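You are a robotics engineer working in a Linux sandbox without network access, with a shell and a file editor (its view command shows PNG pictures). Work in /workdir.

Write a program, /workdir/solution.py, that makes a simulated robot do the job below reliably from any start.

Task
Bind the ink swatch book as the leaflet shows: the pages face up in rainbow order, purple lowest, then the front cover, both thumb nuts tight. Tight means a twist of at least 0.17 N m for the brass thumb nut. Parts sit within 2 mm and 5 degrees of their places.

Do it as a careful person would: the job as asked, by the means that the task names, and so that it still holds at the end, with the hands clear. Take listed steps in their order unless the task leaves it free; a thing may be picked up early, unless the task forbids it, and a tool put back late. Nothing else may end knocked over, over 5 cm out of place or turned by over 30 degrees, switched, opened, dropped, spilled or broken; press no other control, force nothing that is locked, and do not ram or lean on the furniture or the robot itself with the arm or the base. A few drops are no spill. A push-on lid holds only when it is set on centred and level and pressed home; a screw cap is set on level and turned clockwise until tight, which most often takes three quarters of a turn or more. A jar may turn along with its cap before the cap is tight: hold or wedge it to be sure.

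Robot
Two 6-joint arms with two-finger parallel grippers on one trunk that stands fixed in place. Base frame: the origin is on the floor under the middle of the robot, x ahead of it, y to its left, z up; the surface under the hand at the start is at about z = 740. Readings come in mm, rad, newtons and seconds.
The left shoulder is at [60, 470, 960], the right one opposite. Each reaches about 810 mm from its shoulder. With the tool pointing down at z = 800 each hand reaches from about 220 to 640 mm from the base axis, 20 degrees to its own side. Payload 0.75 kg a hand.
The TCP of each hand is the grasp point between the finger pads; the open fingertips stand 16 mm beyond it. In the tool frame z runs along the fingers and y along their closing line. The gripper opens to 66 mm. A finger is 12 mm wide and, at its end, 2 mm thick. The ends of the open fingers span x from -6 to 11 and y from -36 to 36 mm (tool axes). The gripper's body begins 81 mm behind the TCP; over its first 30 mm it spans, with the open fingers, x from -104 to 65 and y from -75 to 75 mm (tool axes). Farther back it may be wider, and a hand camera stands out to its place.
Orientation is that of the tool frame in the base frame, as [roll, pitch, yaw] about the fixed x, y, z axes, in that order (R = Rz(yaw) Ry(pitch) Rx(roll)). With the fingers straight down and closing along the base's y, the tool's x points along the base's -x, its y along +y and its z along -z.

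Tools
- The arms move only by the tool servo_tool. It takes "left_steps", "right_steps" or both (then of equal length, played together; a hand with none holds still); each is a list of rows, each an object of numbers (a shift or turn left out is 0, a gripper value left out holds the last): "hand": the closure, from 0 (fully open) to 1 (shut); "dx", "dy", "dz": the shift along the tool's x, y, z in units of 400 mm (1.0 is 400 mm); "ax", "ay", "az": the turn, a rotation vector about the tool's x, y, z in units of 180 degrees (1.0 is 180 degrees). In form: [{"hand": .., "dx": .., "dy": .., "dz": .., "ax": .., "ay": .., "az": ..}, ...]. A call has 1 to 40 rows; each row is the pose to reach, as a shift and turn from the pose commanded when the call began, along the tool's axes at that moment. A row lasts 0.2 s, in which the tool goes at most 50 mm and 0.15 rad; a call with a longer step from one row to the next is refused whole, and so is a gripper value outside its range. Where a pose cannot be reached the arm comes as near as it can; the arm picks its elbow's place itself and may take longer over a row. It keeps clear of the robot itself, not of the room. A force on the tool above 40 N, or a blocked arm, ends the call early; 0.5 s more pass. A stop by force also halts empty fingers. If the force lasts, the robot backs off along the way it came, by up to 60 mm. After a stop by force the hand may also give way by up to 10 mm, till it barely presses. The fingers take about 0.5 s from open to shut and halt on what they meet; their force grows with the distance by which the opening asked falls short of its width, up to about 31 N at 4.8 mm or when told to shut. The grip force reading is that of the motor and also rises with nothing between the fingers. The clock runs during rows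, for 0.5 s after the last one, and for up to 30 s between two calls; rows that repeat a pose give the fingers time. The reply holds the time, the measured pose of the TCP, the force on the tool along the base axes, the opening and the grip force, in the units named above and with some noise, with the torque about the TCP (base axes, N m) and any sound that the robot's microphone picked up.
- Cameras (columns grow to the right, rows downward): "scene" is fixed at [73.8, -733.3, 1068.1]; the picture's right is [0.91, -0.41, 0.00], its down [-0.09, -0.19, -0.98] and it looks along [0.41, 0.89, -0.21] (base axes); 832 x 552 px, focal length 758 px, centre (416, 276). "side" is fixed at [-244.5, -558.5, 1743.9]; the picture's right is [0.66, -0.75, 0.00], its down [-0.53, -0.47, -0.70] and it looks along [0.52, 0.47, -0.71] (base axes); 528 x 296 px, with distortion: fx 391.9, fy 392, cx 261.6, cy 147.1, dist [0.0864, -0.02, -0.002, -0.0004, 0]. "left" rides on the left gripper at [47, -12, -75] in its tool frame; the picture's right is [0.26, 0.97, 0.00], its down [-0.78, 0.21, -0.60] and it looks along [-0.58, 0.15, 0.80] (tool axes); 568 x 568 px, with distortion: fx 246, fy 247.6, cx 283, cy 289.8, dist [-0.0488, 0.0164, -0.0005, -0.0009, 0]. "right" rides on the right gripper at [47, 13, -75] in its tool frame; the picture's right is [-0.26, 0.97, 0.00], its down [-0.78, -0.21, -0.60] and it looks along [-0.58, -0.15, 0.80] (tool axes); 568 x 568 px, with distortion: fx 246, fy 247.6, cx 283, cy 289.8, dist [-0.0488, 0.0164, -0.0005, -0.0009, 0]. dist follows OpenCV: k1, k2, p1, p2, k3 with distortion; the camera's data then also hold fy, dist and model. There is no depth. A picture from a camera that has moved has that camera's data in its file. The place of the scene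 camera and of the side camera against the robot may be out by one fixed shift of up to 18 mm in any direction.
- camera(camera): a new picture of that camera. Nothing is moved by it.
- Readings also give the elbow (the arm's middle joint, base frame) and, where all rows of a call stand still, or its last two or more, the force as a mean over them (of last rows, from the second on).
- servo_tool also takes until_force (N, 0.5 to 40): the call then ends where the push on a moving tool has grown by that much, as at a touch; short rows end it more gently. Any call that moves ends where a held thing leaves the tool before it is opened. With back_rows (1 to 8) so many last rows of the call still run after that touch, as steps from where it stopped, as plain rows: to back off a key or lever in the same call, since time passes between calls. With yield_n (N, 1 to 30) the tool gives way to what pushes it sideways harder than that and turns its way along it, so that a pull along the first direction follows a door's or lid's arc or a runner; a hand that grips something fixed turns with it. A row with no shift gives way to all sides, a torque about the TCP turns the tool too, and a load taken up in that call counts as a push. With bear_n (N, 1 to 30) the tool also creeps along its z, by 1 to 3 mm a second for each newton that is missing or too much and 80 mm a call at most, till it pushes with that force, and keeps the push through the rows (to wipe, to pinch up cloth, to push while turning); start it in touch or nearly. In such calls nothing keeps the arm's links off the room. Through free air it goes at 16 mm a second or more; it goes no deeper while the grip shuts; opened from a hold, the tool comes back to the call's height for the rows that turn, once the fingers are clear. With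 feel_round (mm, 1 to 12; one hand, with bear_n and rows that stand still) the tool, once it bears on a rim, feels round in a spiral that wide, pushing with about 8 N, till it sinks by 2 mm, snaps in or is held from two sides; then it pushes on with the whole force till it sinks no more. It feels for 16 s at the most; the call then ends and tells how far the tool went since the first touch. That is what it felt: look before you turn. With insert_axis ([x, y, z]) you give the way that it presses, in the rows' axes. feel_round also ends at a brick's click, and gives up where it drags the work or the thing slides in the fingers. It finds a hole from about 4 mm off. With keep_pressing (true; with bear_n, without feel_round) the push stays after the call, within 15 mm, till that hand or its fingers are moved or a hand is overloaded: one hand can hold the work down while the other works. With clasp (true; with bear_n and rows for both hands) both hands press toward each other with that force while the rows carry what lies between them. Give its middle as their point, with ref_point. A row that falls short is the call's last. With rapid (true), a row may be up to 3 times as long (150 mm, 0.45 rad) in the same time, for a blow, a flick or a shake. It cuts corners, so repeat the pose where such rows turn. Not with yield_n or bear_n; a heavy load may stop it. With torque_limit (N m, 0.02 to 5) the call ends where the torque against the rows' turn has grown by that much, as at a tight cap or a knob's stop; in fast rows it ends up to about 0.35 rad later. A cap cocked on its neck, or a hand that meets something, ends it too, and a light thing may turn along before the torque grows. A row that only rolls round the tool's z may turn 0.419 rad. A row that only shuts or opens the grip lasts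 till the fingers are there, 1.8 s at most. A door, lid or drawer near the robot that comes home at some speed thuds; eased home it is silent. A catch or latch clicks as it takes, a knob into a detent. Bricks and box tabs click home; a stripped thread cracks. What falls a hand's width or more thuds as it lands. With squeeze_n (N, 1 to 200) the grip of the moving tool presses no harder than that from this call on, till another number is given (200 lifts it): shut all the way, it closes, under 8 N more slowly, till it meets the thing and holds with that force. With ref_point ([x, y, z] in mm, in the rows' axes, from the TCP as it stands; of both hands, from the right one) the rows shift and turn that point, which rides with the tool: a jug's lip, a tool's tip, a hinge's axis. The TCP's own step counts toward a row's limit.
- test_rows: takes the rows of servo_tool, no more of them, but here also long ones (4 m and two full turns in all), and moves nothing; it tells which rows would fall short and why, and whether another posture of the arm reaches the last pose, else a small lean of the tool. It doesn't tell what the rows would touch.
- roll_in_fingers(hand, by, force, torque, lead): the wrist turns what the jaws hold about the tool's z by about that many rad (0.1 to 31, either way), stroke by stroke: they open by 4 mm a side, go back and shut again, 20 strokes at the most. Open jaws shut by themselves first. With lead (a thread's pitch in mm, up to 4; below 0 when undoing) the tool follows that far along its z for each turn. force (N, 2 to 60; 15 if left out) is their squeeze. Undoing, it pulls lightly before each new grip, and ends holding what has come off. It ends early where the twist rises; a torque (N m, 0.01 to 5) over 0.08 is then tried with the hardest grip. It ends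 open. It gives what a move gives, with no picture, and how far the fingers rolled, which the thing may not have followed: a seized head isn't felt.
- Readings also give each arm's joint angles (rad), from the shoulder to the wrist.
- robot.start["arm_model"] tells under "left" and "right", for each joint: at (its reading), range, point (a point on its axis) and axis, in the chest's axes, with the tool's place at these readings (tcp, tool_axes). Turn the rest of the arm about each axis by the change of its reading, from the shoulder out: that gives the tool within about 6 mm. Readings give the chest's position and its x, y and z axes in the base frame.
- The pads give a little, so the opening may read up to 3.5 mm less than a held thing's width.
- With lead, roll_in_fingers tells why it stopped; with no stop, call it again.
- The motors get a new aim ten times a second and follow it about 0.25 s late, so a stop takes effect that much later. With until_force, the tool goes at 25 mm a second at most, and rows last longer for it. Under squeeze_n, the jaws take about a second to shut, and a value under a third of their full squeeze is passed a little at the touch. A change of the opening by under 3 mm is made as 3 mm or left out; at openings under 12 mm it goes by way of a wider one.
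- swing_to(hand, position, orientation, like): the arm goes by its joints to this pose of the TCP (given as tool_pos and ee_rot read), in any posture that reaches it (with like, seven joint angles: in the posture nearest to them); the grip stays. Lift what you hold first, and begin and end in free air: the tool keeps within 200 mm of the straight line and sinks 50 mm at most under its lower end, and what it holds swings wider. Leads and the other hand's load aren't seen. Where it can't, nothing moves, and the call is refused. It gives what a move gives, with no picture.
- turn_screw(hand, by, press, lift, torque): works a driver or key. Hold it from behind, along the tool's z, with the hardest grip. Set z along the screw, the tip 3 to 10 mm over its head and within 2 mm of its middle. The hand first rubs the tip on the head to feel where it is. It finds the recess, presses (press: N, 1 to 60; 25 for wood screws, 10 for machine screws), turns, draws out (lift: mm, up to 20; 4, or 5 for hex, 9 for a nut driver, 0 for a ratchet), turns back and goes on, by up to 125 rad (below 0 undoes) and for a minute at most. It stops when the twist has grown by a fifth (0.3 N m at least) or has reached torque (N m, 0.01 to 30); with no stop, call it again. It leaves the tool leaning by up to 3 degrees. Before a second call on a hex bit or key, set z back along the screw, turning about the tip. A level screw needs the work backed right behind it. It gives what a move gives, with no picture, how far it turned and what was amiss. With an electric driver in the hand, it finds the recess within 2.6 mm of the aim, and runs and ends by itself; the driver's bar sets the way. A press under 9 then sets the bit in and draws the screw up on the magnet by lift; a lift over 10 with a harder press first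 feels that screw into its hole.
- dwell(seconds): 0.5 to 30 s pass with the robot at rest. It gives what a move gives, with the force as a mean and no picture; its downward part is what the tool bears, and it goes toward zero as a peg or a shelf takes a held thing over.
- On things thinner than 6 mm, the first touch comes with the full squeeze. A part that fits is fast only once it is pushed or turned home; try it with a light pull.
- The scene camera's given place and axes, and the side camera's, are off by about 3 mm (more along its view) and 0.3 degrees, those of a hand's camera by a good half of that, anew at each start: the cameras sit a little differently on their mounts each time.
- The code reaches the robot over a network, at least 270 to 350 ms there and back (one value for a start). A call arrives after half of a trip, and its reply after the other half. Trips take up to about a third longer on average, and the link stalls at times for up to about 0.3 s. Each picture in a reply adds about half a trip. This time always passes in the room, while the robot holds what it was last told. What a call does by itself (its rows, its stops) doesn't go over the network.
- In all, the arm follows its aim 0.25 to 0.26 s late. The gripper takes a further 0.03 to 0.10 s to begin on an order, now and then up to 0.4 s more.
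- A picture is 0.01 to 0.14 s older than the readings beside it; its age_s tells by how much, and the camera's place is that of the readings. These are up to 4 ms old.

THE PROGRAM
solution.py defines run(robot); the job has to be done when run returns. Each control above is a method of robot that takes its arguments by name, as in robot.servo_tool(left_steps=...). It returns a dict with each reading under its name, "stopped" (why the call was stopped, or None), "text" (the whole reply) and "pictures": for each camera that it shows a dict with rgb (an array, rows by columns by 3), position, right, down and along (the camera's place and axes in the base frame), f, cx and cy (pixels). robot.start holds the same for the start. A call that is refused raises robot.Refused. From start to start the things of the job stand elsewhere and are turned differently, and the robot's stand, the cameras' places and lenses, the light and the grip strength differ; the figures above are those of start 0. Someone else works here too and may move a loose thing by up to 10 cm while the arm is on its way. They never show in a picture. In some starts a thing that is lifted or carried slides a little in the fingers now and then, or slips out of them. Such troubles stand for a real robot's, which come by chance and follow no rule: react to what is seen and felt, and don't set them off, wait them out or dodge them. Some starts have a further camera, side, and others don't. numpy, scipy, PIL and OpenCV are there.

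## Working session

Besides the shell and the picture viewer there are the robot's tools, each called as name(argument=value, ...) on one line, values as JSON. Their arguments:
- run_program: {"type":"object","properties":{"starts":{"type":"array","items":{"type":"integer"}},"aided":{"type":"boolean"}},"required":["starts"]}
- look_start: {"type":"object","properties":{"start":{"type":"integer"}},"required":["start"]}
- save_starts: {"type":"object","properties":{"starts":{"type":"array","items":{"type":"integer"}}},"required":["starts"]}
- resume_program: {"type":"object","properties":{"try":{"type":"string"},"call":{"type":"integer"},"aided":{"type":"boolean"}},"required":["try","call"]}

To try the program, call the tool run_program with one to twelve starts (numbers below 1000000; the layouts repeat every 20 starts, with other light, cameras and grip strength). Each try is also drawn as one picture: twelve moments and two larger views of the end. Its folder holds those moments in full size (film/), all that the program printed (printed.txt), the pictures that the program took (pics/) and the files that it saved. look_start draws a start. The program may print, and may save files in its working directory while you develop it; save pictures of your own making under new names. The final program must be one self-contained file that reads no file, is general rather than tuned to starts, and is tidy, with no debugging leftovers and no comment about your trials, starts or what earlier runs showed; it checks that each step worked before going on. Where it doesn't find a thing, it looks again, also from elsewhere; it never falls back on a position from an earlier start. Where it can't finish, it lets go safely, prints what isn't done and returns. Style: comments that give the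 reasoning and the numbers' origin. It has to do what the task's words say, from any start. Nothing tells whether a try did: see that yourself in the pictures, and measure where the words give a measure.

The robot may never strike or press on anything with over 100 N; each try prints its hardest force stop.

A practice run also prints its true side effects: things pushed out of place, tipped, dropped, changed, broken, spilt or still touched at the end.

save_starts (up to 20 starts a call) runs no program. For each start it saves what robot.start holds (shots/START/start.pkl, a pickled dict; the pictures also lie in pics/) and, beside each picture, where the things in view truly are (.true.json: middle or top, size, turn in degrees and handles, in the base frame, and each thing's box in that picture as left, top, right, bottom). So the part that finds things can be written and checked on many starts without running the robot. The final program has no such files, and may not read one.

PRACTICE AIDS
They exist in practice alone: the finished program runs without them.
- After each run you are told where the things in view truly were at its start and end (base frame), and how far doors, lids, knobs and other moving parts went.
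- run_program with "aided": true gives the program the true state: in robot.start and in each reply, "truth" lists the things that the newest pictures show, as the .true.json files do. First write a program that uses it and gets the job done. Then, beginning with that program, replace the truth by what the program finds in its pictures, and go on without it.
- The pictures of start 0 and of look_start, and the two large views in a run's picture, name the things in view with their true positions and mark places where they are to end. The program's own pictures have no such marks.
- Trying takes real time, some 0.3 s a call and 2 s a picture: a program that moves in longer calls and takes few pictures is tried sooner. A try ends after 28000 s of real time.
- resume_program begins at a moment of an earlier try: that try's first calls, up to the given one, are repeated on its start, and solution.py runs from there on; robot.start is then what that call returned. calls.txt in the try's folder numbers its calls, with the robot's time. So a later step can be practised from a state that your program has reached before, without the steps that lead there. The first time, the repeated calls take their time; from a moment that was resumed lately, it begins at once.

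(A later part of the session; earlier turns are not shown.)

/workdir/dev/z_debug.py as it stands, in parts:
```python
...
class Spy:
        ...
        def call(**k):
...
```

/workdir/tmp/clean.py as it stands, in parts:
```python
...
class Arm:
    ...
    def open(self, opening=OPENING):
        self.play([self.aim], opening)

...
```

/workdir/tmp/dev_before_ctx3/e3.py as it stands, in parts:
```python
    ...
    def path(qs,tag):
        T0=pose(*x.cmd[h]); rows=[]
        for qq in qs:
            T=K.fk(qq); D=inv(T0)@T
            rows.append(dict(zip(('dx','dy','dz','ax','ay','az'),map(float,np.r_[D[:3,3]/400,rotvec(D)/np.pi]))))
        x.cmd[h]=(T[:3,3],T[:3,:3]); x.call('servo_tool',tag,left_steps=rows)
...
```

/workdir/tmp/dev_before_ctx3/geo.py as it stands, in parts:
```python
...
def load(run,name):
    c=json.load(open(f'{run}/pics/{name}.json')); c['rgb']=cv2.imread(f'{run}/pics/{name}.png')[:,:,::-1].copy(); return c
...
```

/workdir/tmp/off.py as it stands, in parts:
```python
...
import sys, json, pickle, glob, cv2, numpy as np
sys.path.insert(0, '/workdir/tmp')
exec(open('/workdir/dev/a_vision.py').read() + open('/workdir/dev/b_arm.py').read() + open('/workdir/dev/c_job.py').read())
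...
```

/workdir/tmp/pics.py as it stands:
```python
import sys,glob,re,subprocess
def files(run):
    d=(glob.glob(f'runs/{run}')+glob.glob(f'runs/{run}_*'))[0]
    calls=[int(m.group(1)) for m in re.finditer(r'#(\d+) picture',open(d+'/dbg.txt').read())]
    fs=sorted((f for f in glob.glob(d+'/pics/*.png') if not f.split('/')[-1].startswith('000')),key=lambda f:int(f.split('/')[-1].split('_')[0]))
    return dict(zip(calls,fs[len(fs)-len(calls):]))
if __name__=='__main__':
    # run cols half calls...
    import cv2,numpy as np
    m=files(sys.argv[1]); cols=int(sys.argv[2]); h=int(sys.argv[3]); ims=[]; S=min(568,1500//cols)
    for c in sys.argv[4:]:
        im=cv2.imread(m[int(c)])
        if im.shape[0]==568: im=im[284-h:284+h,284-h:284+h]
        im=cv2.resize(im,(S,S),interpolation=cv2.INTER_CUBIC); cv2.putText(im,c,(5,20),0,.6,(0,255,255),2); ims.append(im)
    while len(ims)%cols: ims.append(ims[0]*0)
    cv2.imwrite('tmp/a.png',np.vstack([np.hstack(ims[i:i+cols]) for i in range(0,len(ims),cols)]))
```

```bash
cd /workdir && awk '/FASTEN/{f=1} f' runs/011_start1/dbg.txt | grep -v picture | cut -c1-210 | sed -n '1,40p;90,150p'
```

```text
[ 430.8] FASTEN [14. 40.  0.] [441.48 178.42 803.13]
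[ 435.9]   nut_on False
[ 439.6]     saw cover(0.84,[-0.1 -0.1  0.6]) | marks 18
[ 439.6]   nuts [array([339.7 ,  98.56, 766.86]), array([339.56, 178.72, 765.84])]
[ 444.8]   open went [-0.97  0.55 -1.17  0.13 -0.08  0.1 ] #218 F [0.9, -0.1, 0.9] M [0.07, 0.07, 0.0] w 45.2 g 0.1
[ 447.4]   approach left [341.5  176.69 796.84] x 1 miss [ 0.45  0.82  0.97 -0.07 -0.36 -0.  ] lag [-1.72 11.88  8.31 -2.08 -5.95 -2.54] #219 F [0.7, 0.0, 2.7] M [0.06, 0.05, 0.03] w 45.2 g 0.2
[ 448.8]     saw  | marks 18
[ 452.1]   approach left [341.89 176.06 777.92] x 1 miss [-0.21  0.31 -0.39  0.07 -0.01 -0.13] lag [-1.88 11.66  7.79 -1.41 -5.59 -2.02] #222 F [0.9, -0.3, 1.2] M [0.08, 0.08, -0.01] w 45.2 g 0.0
[ 453.5]   lower 3.6 went [-0.06  0.03 -3.   -0.1  -0.05 -0.04] #223 F [0.6, -1.1, 1.9] M [0.04, 0.06, -0.03] w 45.2 g 0.2
[ 456.1]   shut went [-0.69  0.95 -1.75  0.05  0.22 -0.17] #224 F [-1.1, 1.3, 6.7] M [0.04, 0.0, -0.06] w 24.4 g 9.6
[ 459.5]     saw  | marks 18
[ 459.5]   held [339.77 178.91 813.42] yaw 133.2 tilt [0.47 1.  ] slip [-0.87 -0.12  2.43  0.33 -0.47  0.  ]
[ 466.1]   approach left [442.89 177.19 834.79] x 1 miss [-0.21 -0.37 -1.06  0.05  0.24 -0.18] lag [-1.93  9.59  9.57 -2.48 -7.2  -0.02] #229 F [0.8, 0.1, 1.2] M [0.05, 0.06, -0.02] w 24.4 g 9.5
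[ 467.4]     saw  | marks 18
[ 467.4]   held [441.05 177.96 828.48] yaw 142.5 tilt [0.53 0.73] slip [-0.2   0.26 -0.29 -0.09 -0.69 -0.  ]
[ 475.8]   approach left [442.86 177.56 824.6 ] x 2 miss [-0.15 -0.29  0.64  0.1   0.03 -0.03] lag [-1.66  8.55  9.32 -5.36 -7.45  1.  ] #233 F [1.5, -0.5, -0.2] M [0.01, 0.07, 0.02] w 24.4 g 9.7
[ 477.7]   lower 10.1 went [ 0.56  0.48 -8.99 -0.13 -0.09 -0.17] #234 F [-1.6, 0.1, 5.5] M [0.0, 0.18, -0.01] w 24.4 g 10.1
[ 479.0]     saw  | marks 18
[ 479.0]   held [442.06 178.62 811.37] yaw 142.4 tilt [0.62 0.98] slip [-0.06 -0.02  0.11  0.12 -1.21 -0.  ]
[ 480.9]   open went [-0.23 -0.7  -1.84 -0.09  0.08 -0.07] #237 F [0.5, -1.4, 2.3] M [0.04, 0.07, 0.03] w 44.4 g 0.1
[ 480.9] CHECKPOINT 237
[ 480.9] FASTEN [14. 40.  0.] [441.48 178.45 803.21]
[ 485.0]   nut_on (array([0.93, 0.16, 6.46]), 'in tool', array([-5.26,  2.23, 27.94]))
[ 486.6]   open went [ 0.09 -0.21  0.61 -0.07 -0.09 -0.06] #241 F [-0.6, -0.4, -2.0] M [-0.04, -0.1, -0.02] w 44.4 g 0.1
[ 490.9]   approach left [444.19 179.16 813.21] x 1 miss [-0.29  0.25 -1.02  0.11  0.02  0.11] lag [-1.94  7.79  8.77 -4.55 -6.88 -0.66] #242 F [-0.8, 0.4, 1.9] M [0.04, 0.11, -0.01] w 44.4 g 0.0
[ 492.2]   nut_on (array([ 0.38, -0.42,  7.05]), 'in tool', array([-0.55, -0.94, -6.37]))
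[ 495.8]   shut went [ 0.19 -0.13 -0.99 -0.04 -0.06 -0.07] #245 F [1.4, -1.2, 3.9] M [0.02, 0.06, 0.03] w 24.4 g 9.9
[ 503.9]   stroke None [442.19 177.23 810.38] q-aim [-0.93 -5.01 -4.86  3.31 -0.77  5.83] #246 F [1.3, -0.8, 6.1] M [0.03, 0.05, 0.02] w 24.4 g 9.8
[ 505.1]   open went [ 0.12  0.4  -0.19  0.08  0.02 -0.28] #247 F [0.6, 0.3, 0.8] M [-0.04, 0.01, 0.03] w 44.4 g 0.1
[ 511.6]   approach left [444.42 178.91 813.21] x 1 miss [ 0.61  0.01  0.15 -0.23 -0.06 -0.14] lag [-1.01  8.19  8.28 -6.08 -5.13  2.32] #248 F [0.9, -0.9, 1.6] M [0.09, 0.1, 0.04] w 44.4 g 0.0
[ 512.9]   nut_on (array([0.12, 0.52, 6.67]), 'in tool', array([ 0.38,  0.69, -4.91]))
[ 516.1]   shut went [-0.8   0.59 -1.61 -0.01  0.01 -0.03] #251 F [0.5, -0.4, 2.3] M [0.0, 0.09, 0.02] w 23.2 g 10.1
[ 524.2]   stroke None [442.46 176.91 811.11] q-aim [-2.16 -4.04 -7.53  6.82  3.84  2.14] #252 F [-0.8, 1.3, 6.1] M [-0.05, -0.08, 0.07] w 22.8 g 9.9
[ 525.4]   open went [ 0.12  0.3  -0.19  0.08  0.02 -0.28] #253 F [0.0, 0.7, 0.6] M [-0.01, 0.07, 0.04] w 43.6 g 0.2
[ 532.0]   approach left [444.35 179.37 813.21] x 1 miss [-0.23  0.36  0.67  0.16 -0.31 -0.27] lag [-2.01 10.15  5.93 -2.82 -3.38  1.99] #254 F [0.2, -0.1, 1.2] M [0.04, 0.08, -0.01] w 43.6 g 0.1
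[ 533.3]   nut_on (array([0.19, 0.74, 6.44]), 'in tool', array([-0.39, -0.17, -4.19]))
[ 536.5]   shut went [-0.53 -0.31 -2.01 -0.1   0.39  0.12] #257 F [-1.3, 0.3, 2.2] M [0.04, 0.05, 0.03] w 24.0 g 9.9
[ 544.5]   stroke None [442.39 177.93 811.12] q-aim [-3.7  -4.52 -6.91  7.5   3.65  4.36] #258 F [-0.9, -0.1, 4.4] M [-0.05, -0.08, 0.06] w 22.8 g 9.9
[ 545.8]   open went [ 0.04  0.28 -0.16  0.2  -0.03 -0.39] #259 F [0.3, 0.1, 0.3] M [-0.05, 0.01, 0.02] w 43.6 g 0.0
[ 552.3]   approach left [444.37 179.69 813.21] x 1 miss [-0.02 -0.37  0.46 -0.15 -0.05  0.12] lag [-2.   10.95  5.34 -3.76 -2.4   1.42] #260 F [1.1, 0.3, 1.0] M [0.06, 0.08, -0.01] w 43.6 g 0.1
[ 757.7]   approach left [444.28 179.65 813.21] x 1 miss [ 0.7  -0.5   0.33  0.01 -0.24  0.01] lag [-1.51  8.45  9.59 -3.68 -3.71  2.57] #320 F [1.4, -0.8, 0.8] M [0.07, 0.08, 0.0] w 43.6 g 0.1
[ 759.0]   nut_on (array([0.19, 0.49, 3.4 ]), 'in tool', array([ 0.26,  0.37, -1.48]))
[ 762.2]   shut went [-1.48  0.35 -2.66  0.1   0.67  0.29] #323 F [-1.8, 1.0, 0.3] M [0.03, -0.01, 0.0] w 24.0 g 9.0
[ 770.3]   stroke None [442.1  177.74 809.69] q-aim [-2.91 -0.69 -9.68  7.41  3.42  2.64] #324 F [0.2, -0.9, 5.0] M [0.02, -0.01, 0.01] w 24.0 g 9.9
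[ 771.5]   open went [ 0.03  0.27 -0.15  0.14 -0.09 -0.34] #325 F [0.0, 0.1, 1.1] M [-0.01, 0.03, 0.03] w 44.0 g 0.1
[ 778.0]   approach left [444.34 179.65 813.21] x 1 miss [-0.04 -0.16  0.21  0.08 -0.11  0.18] lag [-2.16  8.75  9.44 -2.31 -3.5  -0.32] #326 F [0.8, -0.2, 1.5] M [0.09, 0.04, -0.01] w 44.0 g 0.1
[ 779.4]   nut_on (array([0.02, 0.43, 3.28]), 'in tool', array([-0.51,  0.24, -1.62]))
[ 782.5]   shut went [-0.01  0.32 -1.33 -0.03  0.12 -0.01] #329 F [-1.1, -0.1, 2.6] M [-0.17, -0.13, 0.01] w 24.4 g 9.7
[ 790.6]   stroke None [442.   177.06 811.06] q-aim [ 0.19 -4.74 -8.12  2.24  0.04  9.5 ] #330 F [0.4, 1.3, 4.3] M [-0.03, -0.11, 0.06] w 24.4 g 9.9
[ 791.9]   open went [-0.39 -0.17 -0.03  0.06  0.15 -0.85] #331 F [-1.8, 1.5, 0.7] M [-0.04, -0.08, 0.05] w 44.4 g 0.2
[ 798.4]   approach left [444.26 179.62 813.21] x 1 miss [ 0.8  -0.16  0.55 -0.05  0.09  0.04] lag [-1.43  7.95 11.99 -3.25 -5.6   0.52] #332 F [1.7, 0.4, 1.1] M [0.02, 0.05, 0.0] w 44.4 g 0.1
[ 799.7]   nut_on (array([0.31, 0.92, 2.7 ]), 'in tool', array([ 0.06,  0.02, -1.15]))
[ 802.9]   shut went [-1.31 -0.55 -1.99 -0.01  0.3  -0.12] #335 F [-0.1, -1.1, 1.6] M [0.07, 0.08, 0.03] w 23.6 g 10.3
[ 810.9]   stroke None [442.31 177.98 810.18] q-aim [ -2.63  -0.54 -12.91   4.83   6.64   7.24] #336 F [1.2, 0.2, 4.4] M [0.08, -0.02, 0.02] w 23.6 g 9.8
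[ 812.2]   open went [-0.28 -0.04 -0.17  0.06 -0.1  -0.17] #337 F [1.9, -0.4, 0.7] M [0.01, 0.02, 0.02] w 44.4 g 0.1
[ 822.5]   approach left [444.4  179.9  813.21] x 2 miss [-0.72 -0.38 -0.63  0.02  0.   -0.14] lag [-2.6   6.89 10.49 -3.63 -4.91  1.05] #339 F [-1.0, 0.0, 0.9] M [0.03, 0.05, -0.03] w 44.4 g 0.0
[ 823.9]   nut_on (array([0.06, 0.38, 2.64]), 'in tool', array([-0.63, -0.25, -1.58]))
[ 827.0]   shut went [ 0.46  0.22 -0.94 -0.2   0.07  0.11] #342 F [1.1, -1.3, 2.3] M [0.04, 0.05, -0.04] w 23.2 g 10.0
[ 835.1]   stroke None [441.98 176.99 810.52] q-aim [  0.26  -1.38 -11.51   4.67   2.83   9.4 ] #343 F [-0.6, -0.2, 5.6] M [-0.02, -0.1, 0.04] w 22.8 g 9.7
[ 836.3]   open went [-0.28  0.7  -0.29  0.08  0.02 -0.29] #344 F [-0.6, 0.1, 0.7] M [0.02, 0.04, 0.04] w 43.6 g 0.0
[ 842.8]   approach left [444.31 179.68 813.21] x 1 miss [-0.33  0.36 -0.04  0.    0.05  0.01] lag [-2.41  7.32  9.59 -3.91 -4.84  1.33] #345 F [0.2, -0.4, 1.3] M [0.04, 0.05, 0.0] w 43.6 g 0.0
[ 844.4]   nut_on (array([-0.09,  0.39,  2.42]), 'in tool', array([-0.05, -0.72, -0.86]))
[ 847.6]   shut went [-0.35 -0.49 -1.55 -0.2   0.08 -0.01] #348 F [1.5, -1.1, 1.3] M [0.08, 0.11, -0.03] w 24.0 g 9.7
[ 855.7]   stroke None [442.03 177.06 810.85] q-aim [ -1.53  -1.83 -10.68  10.03   2.87   0.93] #349 F [1.4, -1.4, 5.1] M [0.03, 0.02, 0.02] w 24.0 g 9.4
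[ 856.9]   open went [-0.34  0.58 -0.35  0.25 -0.03 -0.39] #350 F [-0.2, 0.1, -0.1] M [-0.03, 0.05, 0.01] w 44.0 g 0.0
[ 867.2]   approach left [444.19 179.6  813.21] x 2 miss [-0.94 -0.1  -0.25 -0.19 -0.06  0.41] lag [-1.71  6.67 13.73 -5.05 -6.45  0.15] #352 F [-0.5, -0.8, 2.0] M [0.04, 0.1, 0.0] w 44.0 g 0.1
[ 868.5]   nut_on (array([-0.24,  0.79,  1.88]), 'in tool', array([-0.91,  0.06, -0.52]))
[ 871.7]   shut went [-0.13 -0.26 -2.07 -0.1   0.22 -0.12] #355 F [1.4, -1.9, 3.1] M [0.07, 0.12, 0.01] w 24.4 g 9.8
[ 880.0]   stroke None [441.78 177.87 809.94] q-aim [ -1.86  -1.58 -10.93   4.41   0.5    4.44] #356 F [0.7, 0.4, 5.7] M [0.08, 0.0, 0.04] w 24.4 g 9.6
[ 881.2]   open went [-0.71 -0.25  0.24 -0.04  0.18 -0.23] #357 F [-0.6, 1.0, 0.7] M [-0.05, -0.07, -0.01] w 44.4 g 0.0
[ 891.6]   approach left [444.05 179.81 813.21] x 2 miss [ 0.13  0.13  0.56 -0.03  0.05 -0.21] lag [-1.72  7.79 11.29 -5.17 -5.73  2.08] #359 F [0.6, -1.1, 0.8] M [0.04, 0.05, -0.03] w 44.4 g 0.2
[ 892.9]   nut_on (array([-0.02,  0.9 ,  1.85]), 'in tool', array([-0.13, -0.25,  0.22]))
[ 896.1]   shut went [-0.16 -0.39 -1.16 -0.27  0.05  0.22] #362 F [0.0, -0.2, 2.8] M [0.05, 0.11, 0.06] w 23.6 g 9.5
[ 904.7]   stroke None [442.17 176.81 811.31] q-aim [ -0.38  -1.87 -13.83   6.72   4.49  -2.41] #363 F [1.2, -0.9, 6.1] M [0.0, 0.01, 0.04] w 23.2 g 9.3
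[ 906.0]   open went [-0.36  0.78 -0.76  0.16 -0.05 -0.  ] #364 F [0.8, 0.3, 0.5] M [0.06, 0.06, -0.05] w 44.4 g 0.1
[ 912.6]   approach left [444.12 179.96 813.21] x 1 miss [ 0.46  0.17  0.08 -0.03 -0.02 -0.  ] lag [-1.24  7.63 11.72 -5.33 -5.73  2.69] #365 F [0.4, -0.2, 0.8] M [0.08, 0.04, -0.02] w 44.4 g 0.2
[ 914.0]   nut_on (array([0.3 , 0.69, 1.07]), 'in tool', array([ 0.03, -0.51,  0.51]))
[ 917.3]   shut went [-1.14 -0.38 -1.67 -0.15  0.15 -0.13] #368 F [0.9, -1.5, 3.5] M [0.07, 0.12, -0.04] w 23.2 g 9.2
[ 925.3]   stroke None [441.69 177.81 810.82] q-aim [-0.99 -3.83 -9.33  5.97  2.66  4.04] #369 F [0.8, 0.5, 7.2] M [0.13, 0.05, 0.01] w 22.8 g 9.6
[ 926.5]   open went [ 0.12  0.27 -0.06  0.08 -0.1  -0.28] #370 F [-0.3, -0.5, 0.6] M [0.01, 0.04, 0.01] w 43.6 g 0.1
[ 933.0]   approach left [444.35 179.89 813.21] x 1 miss [-0.22 -0.24 -0.66  0.18 -0.19 -0.15] lag [-2.53  7.35 10.98 -2.7  -4.27  1.36] #371 F [0.4, 0.3, 0.9] M [0.06, 0.05, -0.02] w 43.6 g 0.1
[ 934.4]   nut_on (array([-0.32,  0.57,  1.33]), 'in tool', array([ 0.22, -0.11, -0.3 ]))
[ 937.6]   shut went [-0.36 -0.02 -1.01 -0.24  0.3   0.01] #374 F [0.7, -1.1, 3.2] M [0.06, 0.17, -0.03] w 24.0 g 9.9
[ 945.6]   stroke None [441.88 176.99 810.22] q-aim [ -0.22  -1.52 -11.47   6.26   1.95   6.45] #375 F [2.2, -1.8, 5.7] M [0.07, 0.03, 0.06] w 22.8 g 9.1
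[ 946.9]   open went [-0.28  0.69 -0.58  0.08 -0.03 -0.41] #376 F [0.6, 0.2, 0.6] M [0.03, 0.0, 0.0] w 43.6 g 0.0
[ 953.4]   approach left [444.06 179.79 813.21] x 1 miss [ 0.37  0.18  0.32 -0.2   0.11  0.31] lag [-1.32  7.51 11.27 -4.99 -4.45  1.01] #377 F [-0.2, -0.6, 1.1] M [0.05, 0.06, -0.04] w 43.6 g 0.0
[ 954.7]   nut_on (array([-0.2 ,  0.83,  1.11]), 'in tool', array([0.25, 0.02, 0.82]))
[ 957.9]   shut went [ 0.18  0.19 -1.21 -0.1  -0.01 -0.13] #380 F [2.5, -0.5, 5.4] M [0.03, 0.01, -0.02] w 24.0 g 10.1
[ 963.9]    #381 servo_tool ['stopped in row 13 (left hand): the torque grew by the amount asked; the commanded pose is now the measured one']
[ 963.9]   stroke stopped in row 13 (l [443.72 178.45 811.5 ] q-aim [0. 0. 0. 0. 0. 0.] #381 F [-1.4, 0.6, -1.9] M [-0.07, -0.15, -0.02] w 22.8 g 10.0
[ 965.1]   open went [ 0.34  0.48  0.05  0.19 -0.05  0.57] #382 F [0.2, -0.1, 0.1] M [0.01, 0.01, -0.01] w 43.6 g 0.0
[ 973.6]   approach left [444.02 179.91 813.21] x 2 miss [ 0.9  -0.31 -0.79  0.19 -0.02  0.  ] lag [-1.9  16.54  2.45  1.48 -0.65 -7.7 ] #384 F [0.8, -0.6, 1.1] M [0.04, 0.08, 0.0] w 43.6 g 0.0
[ 975.0]   nut_on (array([-0.05,  1.09,  1.04]), 'in tool', array([ 0.56,  0.56, -0.13]))
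[ 977.6]   shut went [-0.35 -0.16 -0.77 -0.21  0.13 -0.  ] #387 F [0.3, 0.4, 8.8] M [0.07, 0.13, 0.03] w 23.6 g 19.8
[ 979.0]   stroke None [444.47 179.63 811.36] q-aim [  0.66 -14.14  -1.23   2.18  -3.06  28.54] #388 F [0.5, -1.1, 7.3] M [0.05, 0.04, 0.15] w 23.6 g 20.1
[ 980.5]   stroke None [444.49 179.43 811.37] q-aim [  1.29 -13.53  -2.44   0.74  -1.57  27.12] #389 F [1.3, -1.6, 4.9] M [0.08, 0.09, 0.19] w 23.6 g 20.1
[ 981.9]   stroke None [444.46 179.34 811.34] q-aim [  0.45 -14.17  -1.13   3.02  -3.07  28.27] #390 F [0.7, -0.6, 4.2] M [0.06, 0.05, 0.2] w 23.6 g 19.8
[ 983.3]   stroke None [444.47 179.2  811.38] q-aim [  1.27 -14.73  -0.24   0.71  -4.26  31.26] #391 F [1.3, -1.5, 5.8] M [0.08, 0.08, 0.23] w 23.6 g 19.8
[ 984.8]   stroke None [444.47 179.11 811.27] q-aim [  1.11 -14.58  -0.11   1.    -4.45  32.06] #392 F [1.1, -0.9, 4.9] M [-0.01, 0.02, 0.17] w 24.0 g 20.4
[ 986.2]   stroke None [444.76 179.04 811.45] q-aim [ -0.   -13.67  -2.46   2.7   -1.87  24.44] #393 F [-0.3, -0.4, 3.4] M [-0.04, 0.05, 0.22] w 24.0 g 20.5
[ 987.7]   stroke None [444.67 178.91 811.37] q-aim [  0.57 -14.38  -0.85   1.38  -3.85  29.39] #394 F [0.6, -0.5, 4.9] M [0.01, 0.03, 0.18] w 24.0 g 20.8
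```

```bash
cd /workdir && for s in 1 2 3 4 5 7 18 19; do echo "== $s"; grep -E 'RECOVER|real|FASTEN' runs/011_start$s/dbg.txt | cut -c1-150; done
```

```text
== 1
[ 430.8] FASTEN [14. 40.  0.] [441.48 178.42 803.13]
[ 480.9] FASTEN [14. 40.  0.] [441.48 178.45 803.21]
[1008.6] FASTEN [ 14. -40.   0.] [441.54  98.45 803.21]
[1058.1] RECOVER <run_path>.Trouble: the nut part cannot be made out in the fingers
[1071.0] FASTEN [ 14. -40.   0.] [441.43  98.73 803.36]
[1120.2] FASTEN [ 14. -40.   0.] [441.46  98.74 803.29]
[1666.2] real 1774.109888792038 calls 644
== 2
[ 412.9] RECOVER <run_path>.Trouble: the left arm stays 3.6 mm off its aim
[ 546.4] RECOVER <run_path>.Trouble: the left arm stopped: stopped in row 8 (left hand): the held thing left the tool; the commanded pose is now the m
[ 699.3] FASTEN [14. 40.  0.] [442.64 176.14 803.02]
[ 760.6] FASTEN [14. 40.  0.] [442.67 176.13 803.11]
[1469.2] FASTEN [ 14. -40.   0.] [442.5   96.13 803.11]
[1537.8] FASTEN [ 14. -40.   0.] [442.48  96.18 803.14]
[2144.9] real 2186.9712343215942 calls 793
== 3
[ 507.5] FASTEN [14. 40.  0.] [436.03 221.37 803.99]
[ 567.7] FASTEN [14. 40.  0.] [436.07 221.36 804.14]
[1223.0] FASTEN [ 14. -40.   0.] [435.85 141.36 804.14]
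[1268.8] FASTEN [ 14. -40.   0.] [435.91 141.29 804.38]
[1832.6] real 2081.486649990082 calls 687
== 4
[ 454.9] FASTEN [14. 40.  0.] [486.95 227.03 803.95]
[ 515.7] FASTEN [14. 40.  0.] [486.94 227.07 803.97]
[1064.8] FASTEN [ 14. -40.   0.] [487.69 147.08 803.97]
[1120.2] FASTEN [ 14. -40.   0.] [487.78 147.27 804.47]
[1723.3] real 1938.6513628959656 calls 626
== 5
[ 470.5] FASTEN [14. 40.  0.] [432.71 174.38 803.31]
[ 520.5] FASTEN [14. 40.  0.] [432.75 174.36 803.37]
[1078.3] FASTEN [ 14. -40.   0.] [432.93  94.36 803.37]
[1137.7] FASTEN [ 14. -40.   0.] [432.87  94.7  803.67]
[1723.2] real 1821.3992338180542 calls 638
== 7
[ 187.4] RECOVER <run_path>.Trouble: the left arm stays 2.6 mm off its aim
[ 461.5] RECOVER <run_path>.Trouble: the right arm stays 5.2 mm off its aim
[ 540.8] RECOVER <run_path>.Trouble: the right arm stays 3.2 mm off its aim
[ 859.8] RECOVER <run_path>.Trouble: the left arm stays 2.7 mm off its aim
[ 952.7] FASTEN [14. 40.  0.] [532.   126.41 805.61]
[1013.6] FASTEN [14. 40.  0.] [532.01 126.39 805.66]
[1675.4] FASTEN [ 14. -40.   0.] [531.93  46.39 805.66]
[1744.1] FASTEN [ 14. -40.   0.] [531.94  46.39 805.67]
[2618.6] real 3230.4823949337006 calls 1016
== 18
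[ 529.7] FASTEN [14. 40.  0.] [539.21 172.05 804.44]
[ 604.7] FASTEN [14. 40.  0.] [539.23 172.06 804.49]
[1308.2] FASTEN [ 14. -40.   0.] [538.71  92.06 804.49]
[1375.9] FASTEN [ 14. -40.   0.] [538.77  92.13 804.98]
[2140.2] real 2893.292824745178 calls 798
== 19
[ 500.1] FASTEN [14. 40.  0.] [486.78  74.15 804.19]
[ 564.6] FASTEN [14. 40.  0.] [486.71  74.11 804.17]
[1284.4] FASTEN [ 14. -40.   0.] [486.69  -5.89 804.17]
[1367.3] RECOVER <run_path>.Trouble: the nut part cannot be made out in the fingers
[1381.8] FASTEN [ 14. -40.   0.] [486.65  -6.17 804.29]
[1455.5] RECOVER <run_path>.Trouble: the nut is no longer where it was
[1457.6] FASTEN [ 14. -40.   0.] [486.64  -6.11 804.22]
[1662.6] RECOVER <run_path>.Trouble: a loose nut is nowhere to be seen
[1664.7] FASTEN [ 14. -40.   0.] [486.67  -5.9  804.2 ]
[1858.3] RECOVER <run_path>.Trouble: a loose nut is nowhere to be seen
[1860.3] FASTEN [ 14. -40.   0.] [486.62  -5.88 804.43]
[2054.5] RECOVER <run_path>.Trouble: a loose nut is nowhere to be seen
[2056.5] FASTEN [ 14. -40.   0.] [486.55  -5.87 804.7 ]
[2148.9] RECOVER <run_path>.Trouble: the nut is no longer where it was
[2150.9] FASTEN [ 14. -40.   0.] [486.59  -5.84 804.82]
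[2355.0] RECOVER <run_path>.Trouble: a loose nut is nowhere to be seen
[2356.9] FASTEN [ 14. -40.   0.] [486.55  -5.83 805.18]
[2448.5] RECOVER <run_path>.Trouble: the nut is no longer where it was
[2450.6] RECOVER <run_path>.Trouble: it failed again and again
[2457.9] real 2221.4306070804596 calls 1075
```

```bash
cd /workdir && cat > tmp/tight.py <<'EOF'
import sys,pickle,numpy as np,glob
np.set_printoptions(precision=2,suppress=True,linewidth=220)
for run in sys.argv[1:]:
    L=pickle.load(open(f'runs/{run}/log.pkl','rb')); print('==',run); seq=None
    for n,name,k,r in L:
        if name!='servo_tool': continue
        side=[x for x in k if x.endswith('_steps')][0][:-6]; rows=k[side+'_steps']
        if k.get('squeeze_n',0)>15: seq=[]; n0=n; continue
        if seq is not None:
            if 'hand' in rows[0]: print(n0,' '.join(seq)); seq=None
            else: seq.append(f"{r[side+'_moment'][2]:.2f}")
        if 'torque_limit' in k and r['stopped']: print('   stop',n,r['stopped'][:18])
EOF
python3 tmp/tight.py 011_start{1,2,3,4,5,7,18,19}; sed -n '/\[ 987.7\]/,/\[1008.6\]/p' runs/011_start1/dbg.txt | cut -c1-200
```

```text
== 011_start1
   stop 381 stopped in row 13 
387 0.15 0.19 0.20 0.23 0.17 0.22 0.18 0.18 0.18 0.15 0.14 0.12 0.05 0.02 0.07 0.20 0.25 0.30
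   stop 617 stopped in row 7 (
626 0.08 0.08 0.06 0.04 -0.01 0.08 0.16 0.24 0.22 0.25 0.27 0.28
== 011_start2
   stop 530 stopped in row 27 
   stop 540 stopped in row 12 
546 0.17 0.22 0.23 0.20 0.18 0.14 0.11 0.11 0.05 0.03 -0.01 0.02 0.13 0.25 0.25 0.31
   stop 770 stopped in row 23 
776 0.05 0.05 0.01 -0.01 -0.02 0.14 0.18 0.17 0.19 0.19 0.28
== 011_start3
   stop 440 stopped in row 31 
   stop 459 stopped in row 3 (
468 0.24 0.25 0.19 0.28
   stop 658 stopped in row 29 
664 0.12 0.19 0.17 0.16 0.17 0.12 0.09 0.08 0.09 0.03 -0.05 -0.03 -0.04 0.06 0.23 0.18 0.32
== 011_start4
   stop 399 stopped in row 14 
405 0.19 0.21 0.17 0.26 0.25 0.34
   stop 608 stopped in row 22 
613 -0.05 0.08 0.16 0.15 0.25 0.18 0.28
== 011_start5
   stop 402 stopped in row 7 (
408 0.08 0.04 0.01 -0.06 0.07 0.17 0.16 0.19 0.18 0.22 0.28
   stop 612 stopped in row 12 
617 0.17 0.15 0.12 0.15 0.13 0.09 0.06 0.05 -0.02 0.06 0.17 0.24 0.24 0.26 0.29
== 011_start7
   stop 457 stopped in row 29 
   stop 626 stopped in row 7 (
633 0.01 -0.02 -0.04 0.15 0.15 0.14 0.24 0.20 0.24 0.24 0.28
   stop 924 stopped in row 10 
929 0.03 0.05 0.08 0.07 0.02 -0.03 -0.05 0.00 0.02 0.08 0.09 0.05 0.04 0.08 0.10 0.14 0.11 0.20 0.17 0.19 0.24 0.26 0.20 0.26
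959 -0.01 -0.03 -0.08 0.00 0.10 0.15 0.23 0.15 0.21 0.22 0.19 0.13 0.16 0.14 0.08 0.16 0.07 0.10 0.09 0.05 -0.03 0.00 0.13 0.16
988 0.13 0.11 0.08 -0.01 0.07 -0.04 0.12 0.09 0.14 0.18 0.22 0.20 0.19 0.21 0.21 0.23 0.18 0.21 0.22 0.26 0.22 0.28
== 011_start18
   stop 452 stopped in row 36 
   stop 459 stopped in row 3 (
466 0.11 0.17 0.18 0.21 0.20 0.22 0.24 0.23 0.23 0.22 0.23 0.21 0.21 0.17 -0.02 0.19 0.11 0.25 0.24 0.15 0.20 0.24 0.16 0.25 0.18 0.25 0.21 0.23 0.23 0.11 0.21 0.24 0.23 0.17 0.15 0.21
507 -0.03 -0.06 0.04 0.23 0.28
   stop 713 stopped in row 28 
   stop 720 stopped in row 15 
   stop 726 stopped in row 22 
   stop 734 stopped in row 6 (
   stop 743 stopped in row 6 (
   stop 753 stopped in row 5 (
   stop 759 stopped in row 8 (
   stop 767 stopped in row 7 (
772 -0.01 -0.05 0.03 0.11 0.12 0.14 0.11 0.16 0.17 0.20 0.18 0.19 0.19 0.24 0.21 0.21 0.25 0.25 0.23 0.29
== 011_start19
   stop 276 stopped in row 23 
   stop 391 stopped in row 24 
   stop 439 stopped in row 24 
   stop 446 stopped in row 26 
453 0.15 0.14 0.10 0.06 0.02 0.04 0.02 0.03 0.14 0.16 0.16 0.20 0.18 0.22 0.26 0.28
[ 987.7]   stroke None [444.67 178.91 811.37] q-aim [  0.57 -14.38  -0.85   1.38  -3.85  29.39] #394 F [0.6, -0.5, 4.9] M [0.01, 0.03, 0.18] w 24.0 g 20.8
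[ 989.1]   stroke None [444.57 178.71 811.26] q-aim [  0.72 -14.19  -0.8    1.53  -3.92  23.53] #395 F [-0.8, -0.1, 3.0] M [-0.04, -0.01, 0.18] w 24.0 g 21.0
[ 990.5]   stroke None [444.45 178.63 811.23] q-aim [ -0.01 -14.23  -0.58   3.64  -3.7   20.84] #396 F [-1.3, -1.0, 2.4] M [-0.11, -0.03, 0.18] w 24.0 g 20.9
[ 992.0]   stroke None [444.46 178.54 811.23] q-aim [  0.   -13.78  -1.42   3.27  -2.57  17.13] #397 F [-1.2, 0.6, 3.1] M [-0.04, -0.03, 0.15] w 24.0 g 20.3
[ 993.4]   stroke None [444.16 178.62 810.95] q-aim [  0.39 -14.6    1.2    2.11  -4.97  22.86] #398 F [-0.7, -1.4, 2.6] M [-0.02, -0.02, 0.14] w 24.0 g 20.4
[ 994.8]   stroke None [444.16 178.53 810.93] q-aim [ -0.12 -14.12   0.38   3.18  -3.87  15.88] #399 F [-1.2, -0.4, 3.1] M [-0.06, -0.08, 0.12] w 23.6 g 19.8
[ 996.3]   stroke None [444.06 178.43 810.83] q-aim [ -0.13 -14.19   0.91   3.28  -4.46  13.72] #400 F [-1.9, 0.9, 3.7] M [-0.05, -0.03, 0.05] w 23.2 g 18.3
[ 997.7]   stroke None [443.96 178.32 810.83] q-aim [  0.14 -14.28   1.05   2.55  -4.45  13.26] #401 F [-1.1, -0.6, 3.0] M [-0.05, -0.03, 0.02] w 23.2 g 17.7
[ 999.6]   stroke None [443.97 178.31 810.75] q-aim [  0.13 -14.57   1.94   1.85  -5.74  10.38] #402 F [-0.3, -1.2, 6.0] M [0.03, 0.01, 0.07] w 22.4 g 18.9
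[1001.1]   stroke None [443.89 178.22 810.74] q-aim [  0.32 -13.22  -0.58   1.14  -2.13  19.12] #403 F [-0.7, 0.2, 3.7] M [-0.05, -0.06, 0.2] w 22.4 g 19.1
[1002.5]   stroke None [443.78 178.12 810.74] q-aim [  0.26 -13.59   0.12   1.35  -2.93  25.79] #404 F [-1.9, 0.2, 3.3] M [-0.01, -0.07, 0.25] w 22.4 g 18.4
[1003.9]   stroke None [443.69 178.13 810.63] q-aim [ -0.03 -13.13  -0.31   1.64  -2.07  29.29] #405 F [-1.3, -0.5, 3.7] M [0.09, -0.05, 0.3] w 22.4 g 18.1
[1005.2]   open went [ 0.12  0.37 -0.16  0.09 -0.11 -0.98] #406 F [0.2, -0.7, 0.9] M [0.01, 0.04, 0.01] w 44.4 g 0.1
[1008.6]    #409 picture left
```

```bash
cd /workdir && sed -n '/\[1008.6\] FASTEN/,/\[1071.0\] FASTEN/p' runs/011_start1/dbg.txt | cut -c1-220; echo; sed -n '/\[1284.4\] FASTEN/,/\[1457.6\] FASTEN/p' runs/011_start19/dbg.txt | cut -c1-220
```

```text
[1008.6] FASTEN [ 14. -40.   0.] [441.54  98.45 803.21]
[1012.5]    #412 picture left
[1012.5]   nut_on False
[1016.4]    #415 picture left
[1016.4]     saw  | marks 18
[1016.4]   nuts [array([339.62,  98.61, 767.08])]
[1019.7]   open went [-0.18  0.11 -0.31  0.09  0.07  0.01] #417 F [0.6, 0.0, 1.2] M [0.07, 0.01, -0.02] w 44.4 g 0.2
[1022.3]   approach left [341.3   96.37 798.08] x 1 miss [ 2.48  0.65 -0.43  0.25 -0.32  0.19] lag [  0.16  12.97   7.45  10.06  -2.17 -13.96] #418 F [0.3, -1.2, 0.6] M [0.09, 0.0, -0.03] w 44.4 g 0.1
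[1023.7]    #420 picture left
[1023.7]     saw  | marks 18
[1027.0]   approach left [341.52  95.89 777.74] x 1 miss [-0.26 -0.19  0.9  -0.11 -0.13  0.01] lag [ -0.32  14.65   6.05  10.49  -1.01 -14.82] #421 F [0.4, -0.9, 1.1] M [0.08, 0.05, 0.0] w 44.4 g 0.0
[1028.4]   lower 4.9 went [-0.54  0.66 -5.11 -0.02  0.03 -0.05] #422 F [0.5, -0.9, 1.4] M [0.09, 0.06, 0.03] w 44.4 g 0.0
[1031.1]   shut went [-0.39  1.89 -2.35  0.47  0.35 -0.09] #423 F [-1.1, 1.7, 3.5] M [-0.04, -0.03, -0.01] w 24.0 g 9.4
[1034.4]    #426 picture left
[1034.4]     saw  | marks 18
[1034.4]   held [338.26  99.95 812.67] yaw 126.7 tilt [1.24 1.39] slip [-2.01 -0.06  3.62  0.13 -0.57  0.  ]
[1040.9]   approach left [442.04  97.87 833.6 ] x 1 miss [-2.14 -0.66 -1.11 -0.16  0.38  0.13] lag [ -1.54  15.01   1.47   3.35   0.33 -15.77] #428 F [-0.9, 0.5, 1.5] M [0.04, 0.07, -0.05] w 24.0 g 10.1
[1042.2]    #430 picture left
[1042.2]     saw cover(0.72,[-0.7  0.4  0.5]) | marks 18
[1042.2]   held [439.01  98.45 829.39] yaw 135.8 tilt [0.08 1.01] slip [ 0.29  0.01  0.51  0.27 -0.59 -0.  ]
[1054.5]   approach left [442.1   97.96 822.75] x 3 miss [ 0.29 -0.23  0.67 -0.28 -0.01  0.06] lag [ 0.37 13.66  4.63  1.31 -3.53 -9.85] #433 F [0.9, -0.8, 0.8] M [0.06, 0.09, 0.02] w 24.0 g 10.0
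[1056.8]   lower 10.2 went [ 1.37 -0.38 -8.67 -0.22 -0.18  0.  ] #434 F [-1.0, 0.3, 4.7] M [-0.06, -0.03, -0.01] w 22.8 g 10.0
[1058.1]    #436 picture left
[1058.1] RECOVER <run_path>.Trouble: the nut part cannot be made out in the fingers
[1064.5]   approach left [340.39  97.26 790.63] x 1 miss [ 0.94  0.07  1.1   0.01 -0.71 -0.24] lag [ -0.9   16.02   2.31   7.67   0.15 -12.89] #438 F [0.5, -0.7, 1.5] M [0.1, 0.06, -0.02] w 22.8 g 9.7
[1067.2]   approach left [340.39  97.26 774.63] x 1 miss [ 0.74  0.14  0.42 -0.05  0.01  0.11] lag [ -0.03  16.15   2.91   7.26  -0.33 -12.76] #439 F [0.1, -0.4, 0.4] M [0.1, 0.07, 0.01] w 22.8 g 9.9
[1068.7]   lower 4.4 went [-0.03  0.29 -3.42 -0.04  0.07 -0.03] #440 F [-0.6, 1.4, 6.6] M [0.09, 0.03, -0.03] w 22.8 g 9.8
[1070.0]   open went [-0.58  0.61 -2.02  0.14  0.12 -0.12] #441 F [0.1, 0.3, 4.3] M [0.18, -0.05, 0.0] w 65.6 g 0.1
[1071.0]   open went [-0.  -0.  -0.1 -0.   0.  -0. ] #442 F [-1.1, 0.7, 7.6] M [0.2, -0.13, 0.01] w 65.6 g 0.1
[1071.0] CHECKPOINT 442
[1071.0] FASTEN [ 14. -40.   0.] [441.43  98.73 803.36]

[1284.4] FASTEN [ 14. -40.   0.] [486.69  -5.89 804.17]
[1293.7]    #477 picture right
[1293.7]   nut_on False
[1303.1]    #481 picture left
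[1303.1]     saw  | marks 17
[1303.1]   nuts [array([402.79,   9.17, 768.95])]
[1313.4]   open went [ 0.71  0.59 -0.4   0.12 -0.23 -0.03] #484 F [-0.7, -2.4, 0.5] M [0.0, 0.07, 0.01] w 44.2 g 0.0
[1316.1]   approach right [402.73   9.08 800.28] x 1 miss [ 0.94  2.04 -1.38  0.2   0.09 -0.24] lag [-1.54 -5.06 18.27  7.48 -6.64 -5.46] #485 F [-1.9, -2.8, 0.6] M [0.05, 0.0, -0.03] w 44.2 g 0.1
[1317.5]    #487 picture right
[1317.5]     saw  | marks 17
[1324.8]   approach right [402.63   9.84 780.36] x 2 miss [ 0.23  0.23 -0.7  -0.14 -0.17  0.1 ] lag [ -3.79  -2.32   7.32  12.57  -8.82 -13.8 ] #489 F [-3.1, -3.4, 1.8] M [-0.05, 0.07, -0.01] w 44.2 g 0.1
[1327.5]   lower 3.3 went [ 0.94  0.9  -3.09  0.14 -0.1  -0.  ] #491 F [-2.1, -2.2, 1.1] M [-0.05, 0.08, -0.02] w 44.2 g 0.1
[1330.7]   shut went [ 0.52  0.1  -0.9   0.15 -0.18  0.15] #492 F [-1.0, -0.7, 3.9] M [-0.01, 0.1, -0.02] w 24.3 g 10.0
[1334.1]    #495 picture right
[1334.1]     saw  | marks 17
[1334.1]   held [404.54  10.04 811.86] yaw -125.1 tilt [-0.8  -0.21] slip [ 3.14 -0.31  1.4  -0.08 -1.01  0.  ]
[1340.7]   approach right [488.9   -3.93 837.16] x 1 miss [0.48 2.68 1.57 0.35 0.07 0.53] lag [ -3.75 -11.75  30.42   4.53 -18.83  -3.08] #497 F [-0.7, -1.3, 0.7] M [-0.05, 0.08, -0.04] w 24.3 g 9.9
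[1342.1]    #499 picture right
[1342.1]     saw cover(0.88,[-0.4  0.3  0.3]) | marks 17
[1342.1]   held [487.03  -3.69 832.78] yaw -131.9 tilt [-0.04  0.55] slip [ 0.23 -0.06  0.27 -0.12 -0.56  0.  ]
[1362.4]   approach right [489.    -4.12 826.54] x 5 miss [ 1.21 -1.77 -0.36  0.26  0.11  0.05] lag [ -1.24 -11.5   26.72   4.45 -11.06  -1.3 ] #504 F [-0.4, 0.6, 0.3] M [-0.07, 0.06, 0.02] w 24.3 g 9.3
[1366.0]   lower 9.1 went [ 2.78  2.67 -3.38  0.86 -1.08 -0.02] #506 F [-0.5, 0.7, 8.1] M [0.01, 0.06, -0.01] w 24.3 g 9.9
[1367.3]    #508 picture right
[1367.3] RECOVER <run_path>.Trouble: the nut part cannot be made out in the fingers
[1373.9]   approach right [404.78  12.25 795.78] x 1 miss [ 0.13 -0.85  2.65 -0.16 -0.33 -0.15] lag [ -1.94  -7.86  24.27   9.14 -11.74  -5.43] #510 F [0.3, 0.1, 0.3] M [-0.05, 0.09, -0.01] w 24.3 g 10.0
[1380.3]    #512 servo_tool ['stopped in row 8 (right hand): the held thing left the tool; the commanded pose is now the measured one']
[1381.8]   open went [-0.89 -0.09 -0.41  0.07  0.09 -0.08] #513 F [1.7, 2.2, -0.2] M [-0.06, 0.04, -0.04] w 65.9 g 0.0
[1381.8] CHECKPOINT 513
[1381.8] FASTEN [ 14. -40.   0.] [486.65  -6.17 804.29]
[1386.5]    #516 picture right
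[1386.5]   nut_on False
[1395.9]    #520 picture left
[1395.9]     saw cover(0.75,[-0.1  0.4 -0. ]) | marks 17
[1395.9]   nuts []
[1400.2]    #523 picture left
[1400.2]     saw  | marks 17
[1400.2]   nuts []
[1408.2]    #527 picture right
[1408.2]     saw  | marks 17
[1408.2]   nuts []
[1417.0]    #531 picture left
[1417.0]     saw  | marks 17
[1417.0]   nuts []
[1421.3]    #534 picture left
[1421.3]     saw cover(0.84,[-0.2  0.3 -0.1]) | marks 17
[1421.3]   nuts []
[1426.2]    #537 picture left
[1426.2]     saw  | marks 17
[1426.2]   nuts []
[1433.0]    #541 picture right
[1433.0]     saw  | marks 17
[1433.0]   nuts []
[1440.8]    #545 picture left
[1440.8]     saw cover(0.84,[ 0.2  0.6 -1. ]) | marks 17
[1440.8]   nuts [array([809.13, 152.71, 771.75])]
[1451.5]   open went [ 0.53 -0.3   0.33 -0.02 -0.21 -0.18] #548 F [-2.1, -2.4, 0.6] M [0.08, -0.03, 0.01] w 44.2 g 0.1
[1454.2]   approach right [800.63 145.63 795.45] x 1 miss [-146.47 -121.77  104.73  -15.19   19.24    0.28] lag [  0.52 -41.24  19.68 -12.81 -16.6    4.8 ] #549 F [3.4, 3.6, -1.9] M [-0.05, 0.07, 0.03] w 44.2 g 0.1
[1455.5]    #551 picture right
[1455.5]     saw  | marks 17
[1455.5] RECOVER <run_path>.Trouble: the nut is no longer where it was
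[1457.6]   open went [ 0.24 -0.11  0.77  0.13 -0.16 -0.12] #552 F [4.2, 3.1, -1.2] M [-0.03, 0.06, -0.01] w 65.9 g 0.0
[1457.6] CHECKPOINT 552
[1457.6] FASTEN [ 14. -40.   0.] [486.64  -6.11 804.22]
```

```bash
cd /workdir && cat > tmp/pp.py <<'EOF'
# usage: pp.py cols S  run:call[:x0,y0,size] ...
import sys,cv2,numpy as np
sys.path.insert(0,'/workdir/tmp')
from pics import files
cols=int(sys.argv[1]); S=int(sys.argv[2]); ims=[]
for a in sys.argv[3:]:
    p=a.split(':'); im=cv2.imread(files(p[0])[int(p[1])])
    if len(p)>2: x,y,s=map(int,p[2].split(',')); im=im[y:y+s,x:x+s]
    im=cv2.resize(im,(S,S),interpolation=cv2.INTER_CUBIC); cv2.putText(im,p[0][-7:]+' #'+p[1],(5,20),0,.6,(0,255,255),2); ims.append(im)
while len(ims)%cols: ims.append(ims[0]*0)
cv2.imwrite('/workdir/tmp/a.png',np.vstack([np.hstack(ims[i:i+cols]) for i in range(0,len(ims),cols)]))
EOF
python3 tmp/pp.py 3 400 011_start1:426:190,130,200 011_start1:430:190,130,200 011_start1:436:190,130,200 011_start19:495:190,130,200 011_start19:499:190,130,200 011_start19:508:190,130,200; cp tmp/a.png tmp/b.png;  python3 tmp/pp.py 3 480 011_start19:520 011_start19:534 011_start19:545
```

```text
(no output)
```

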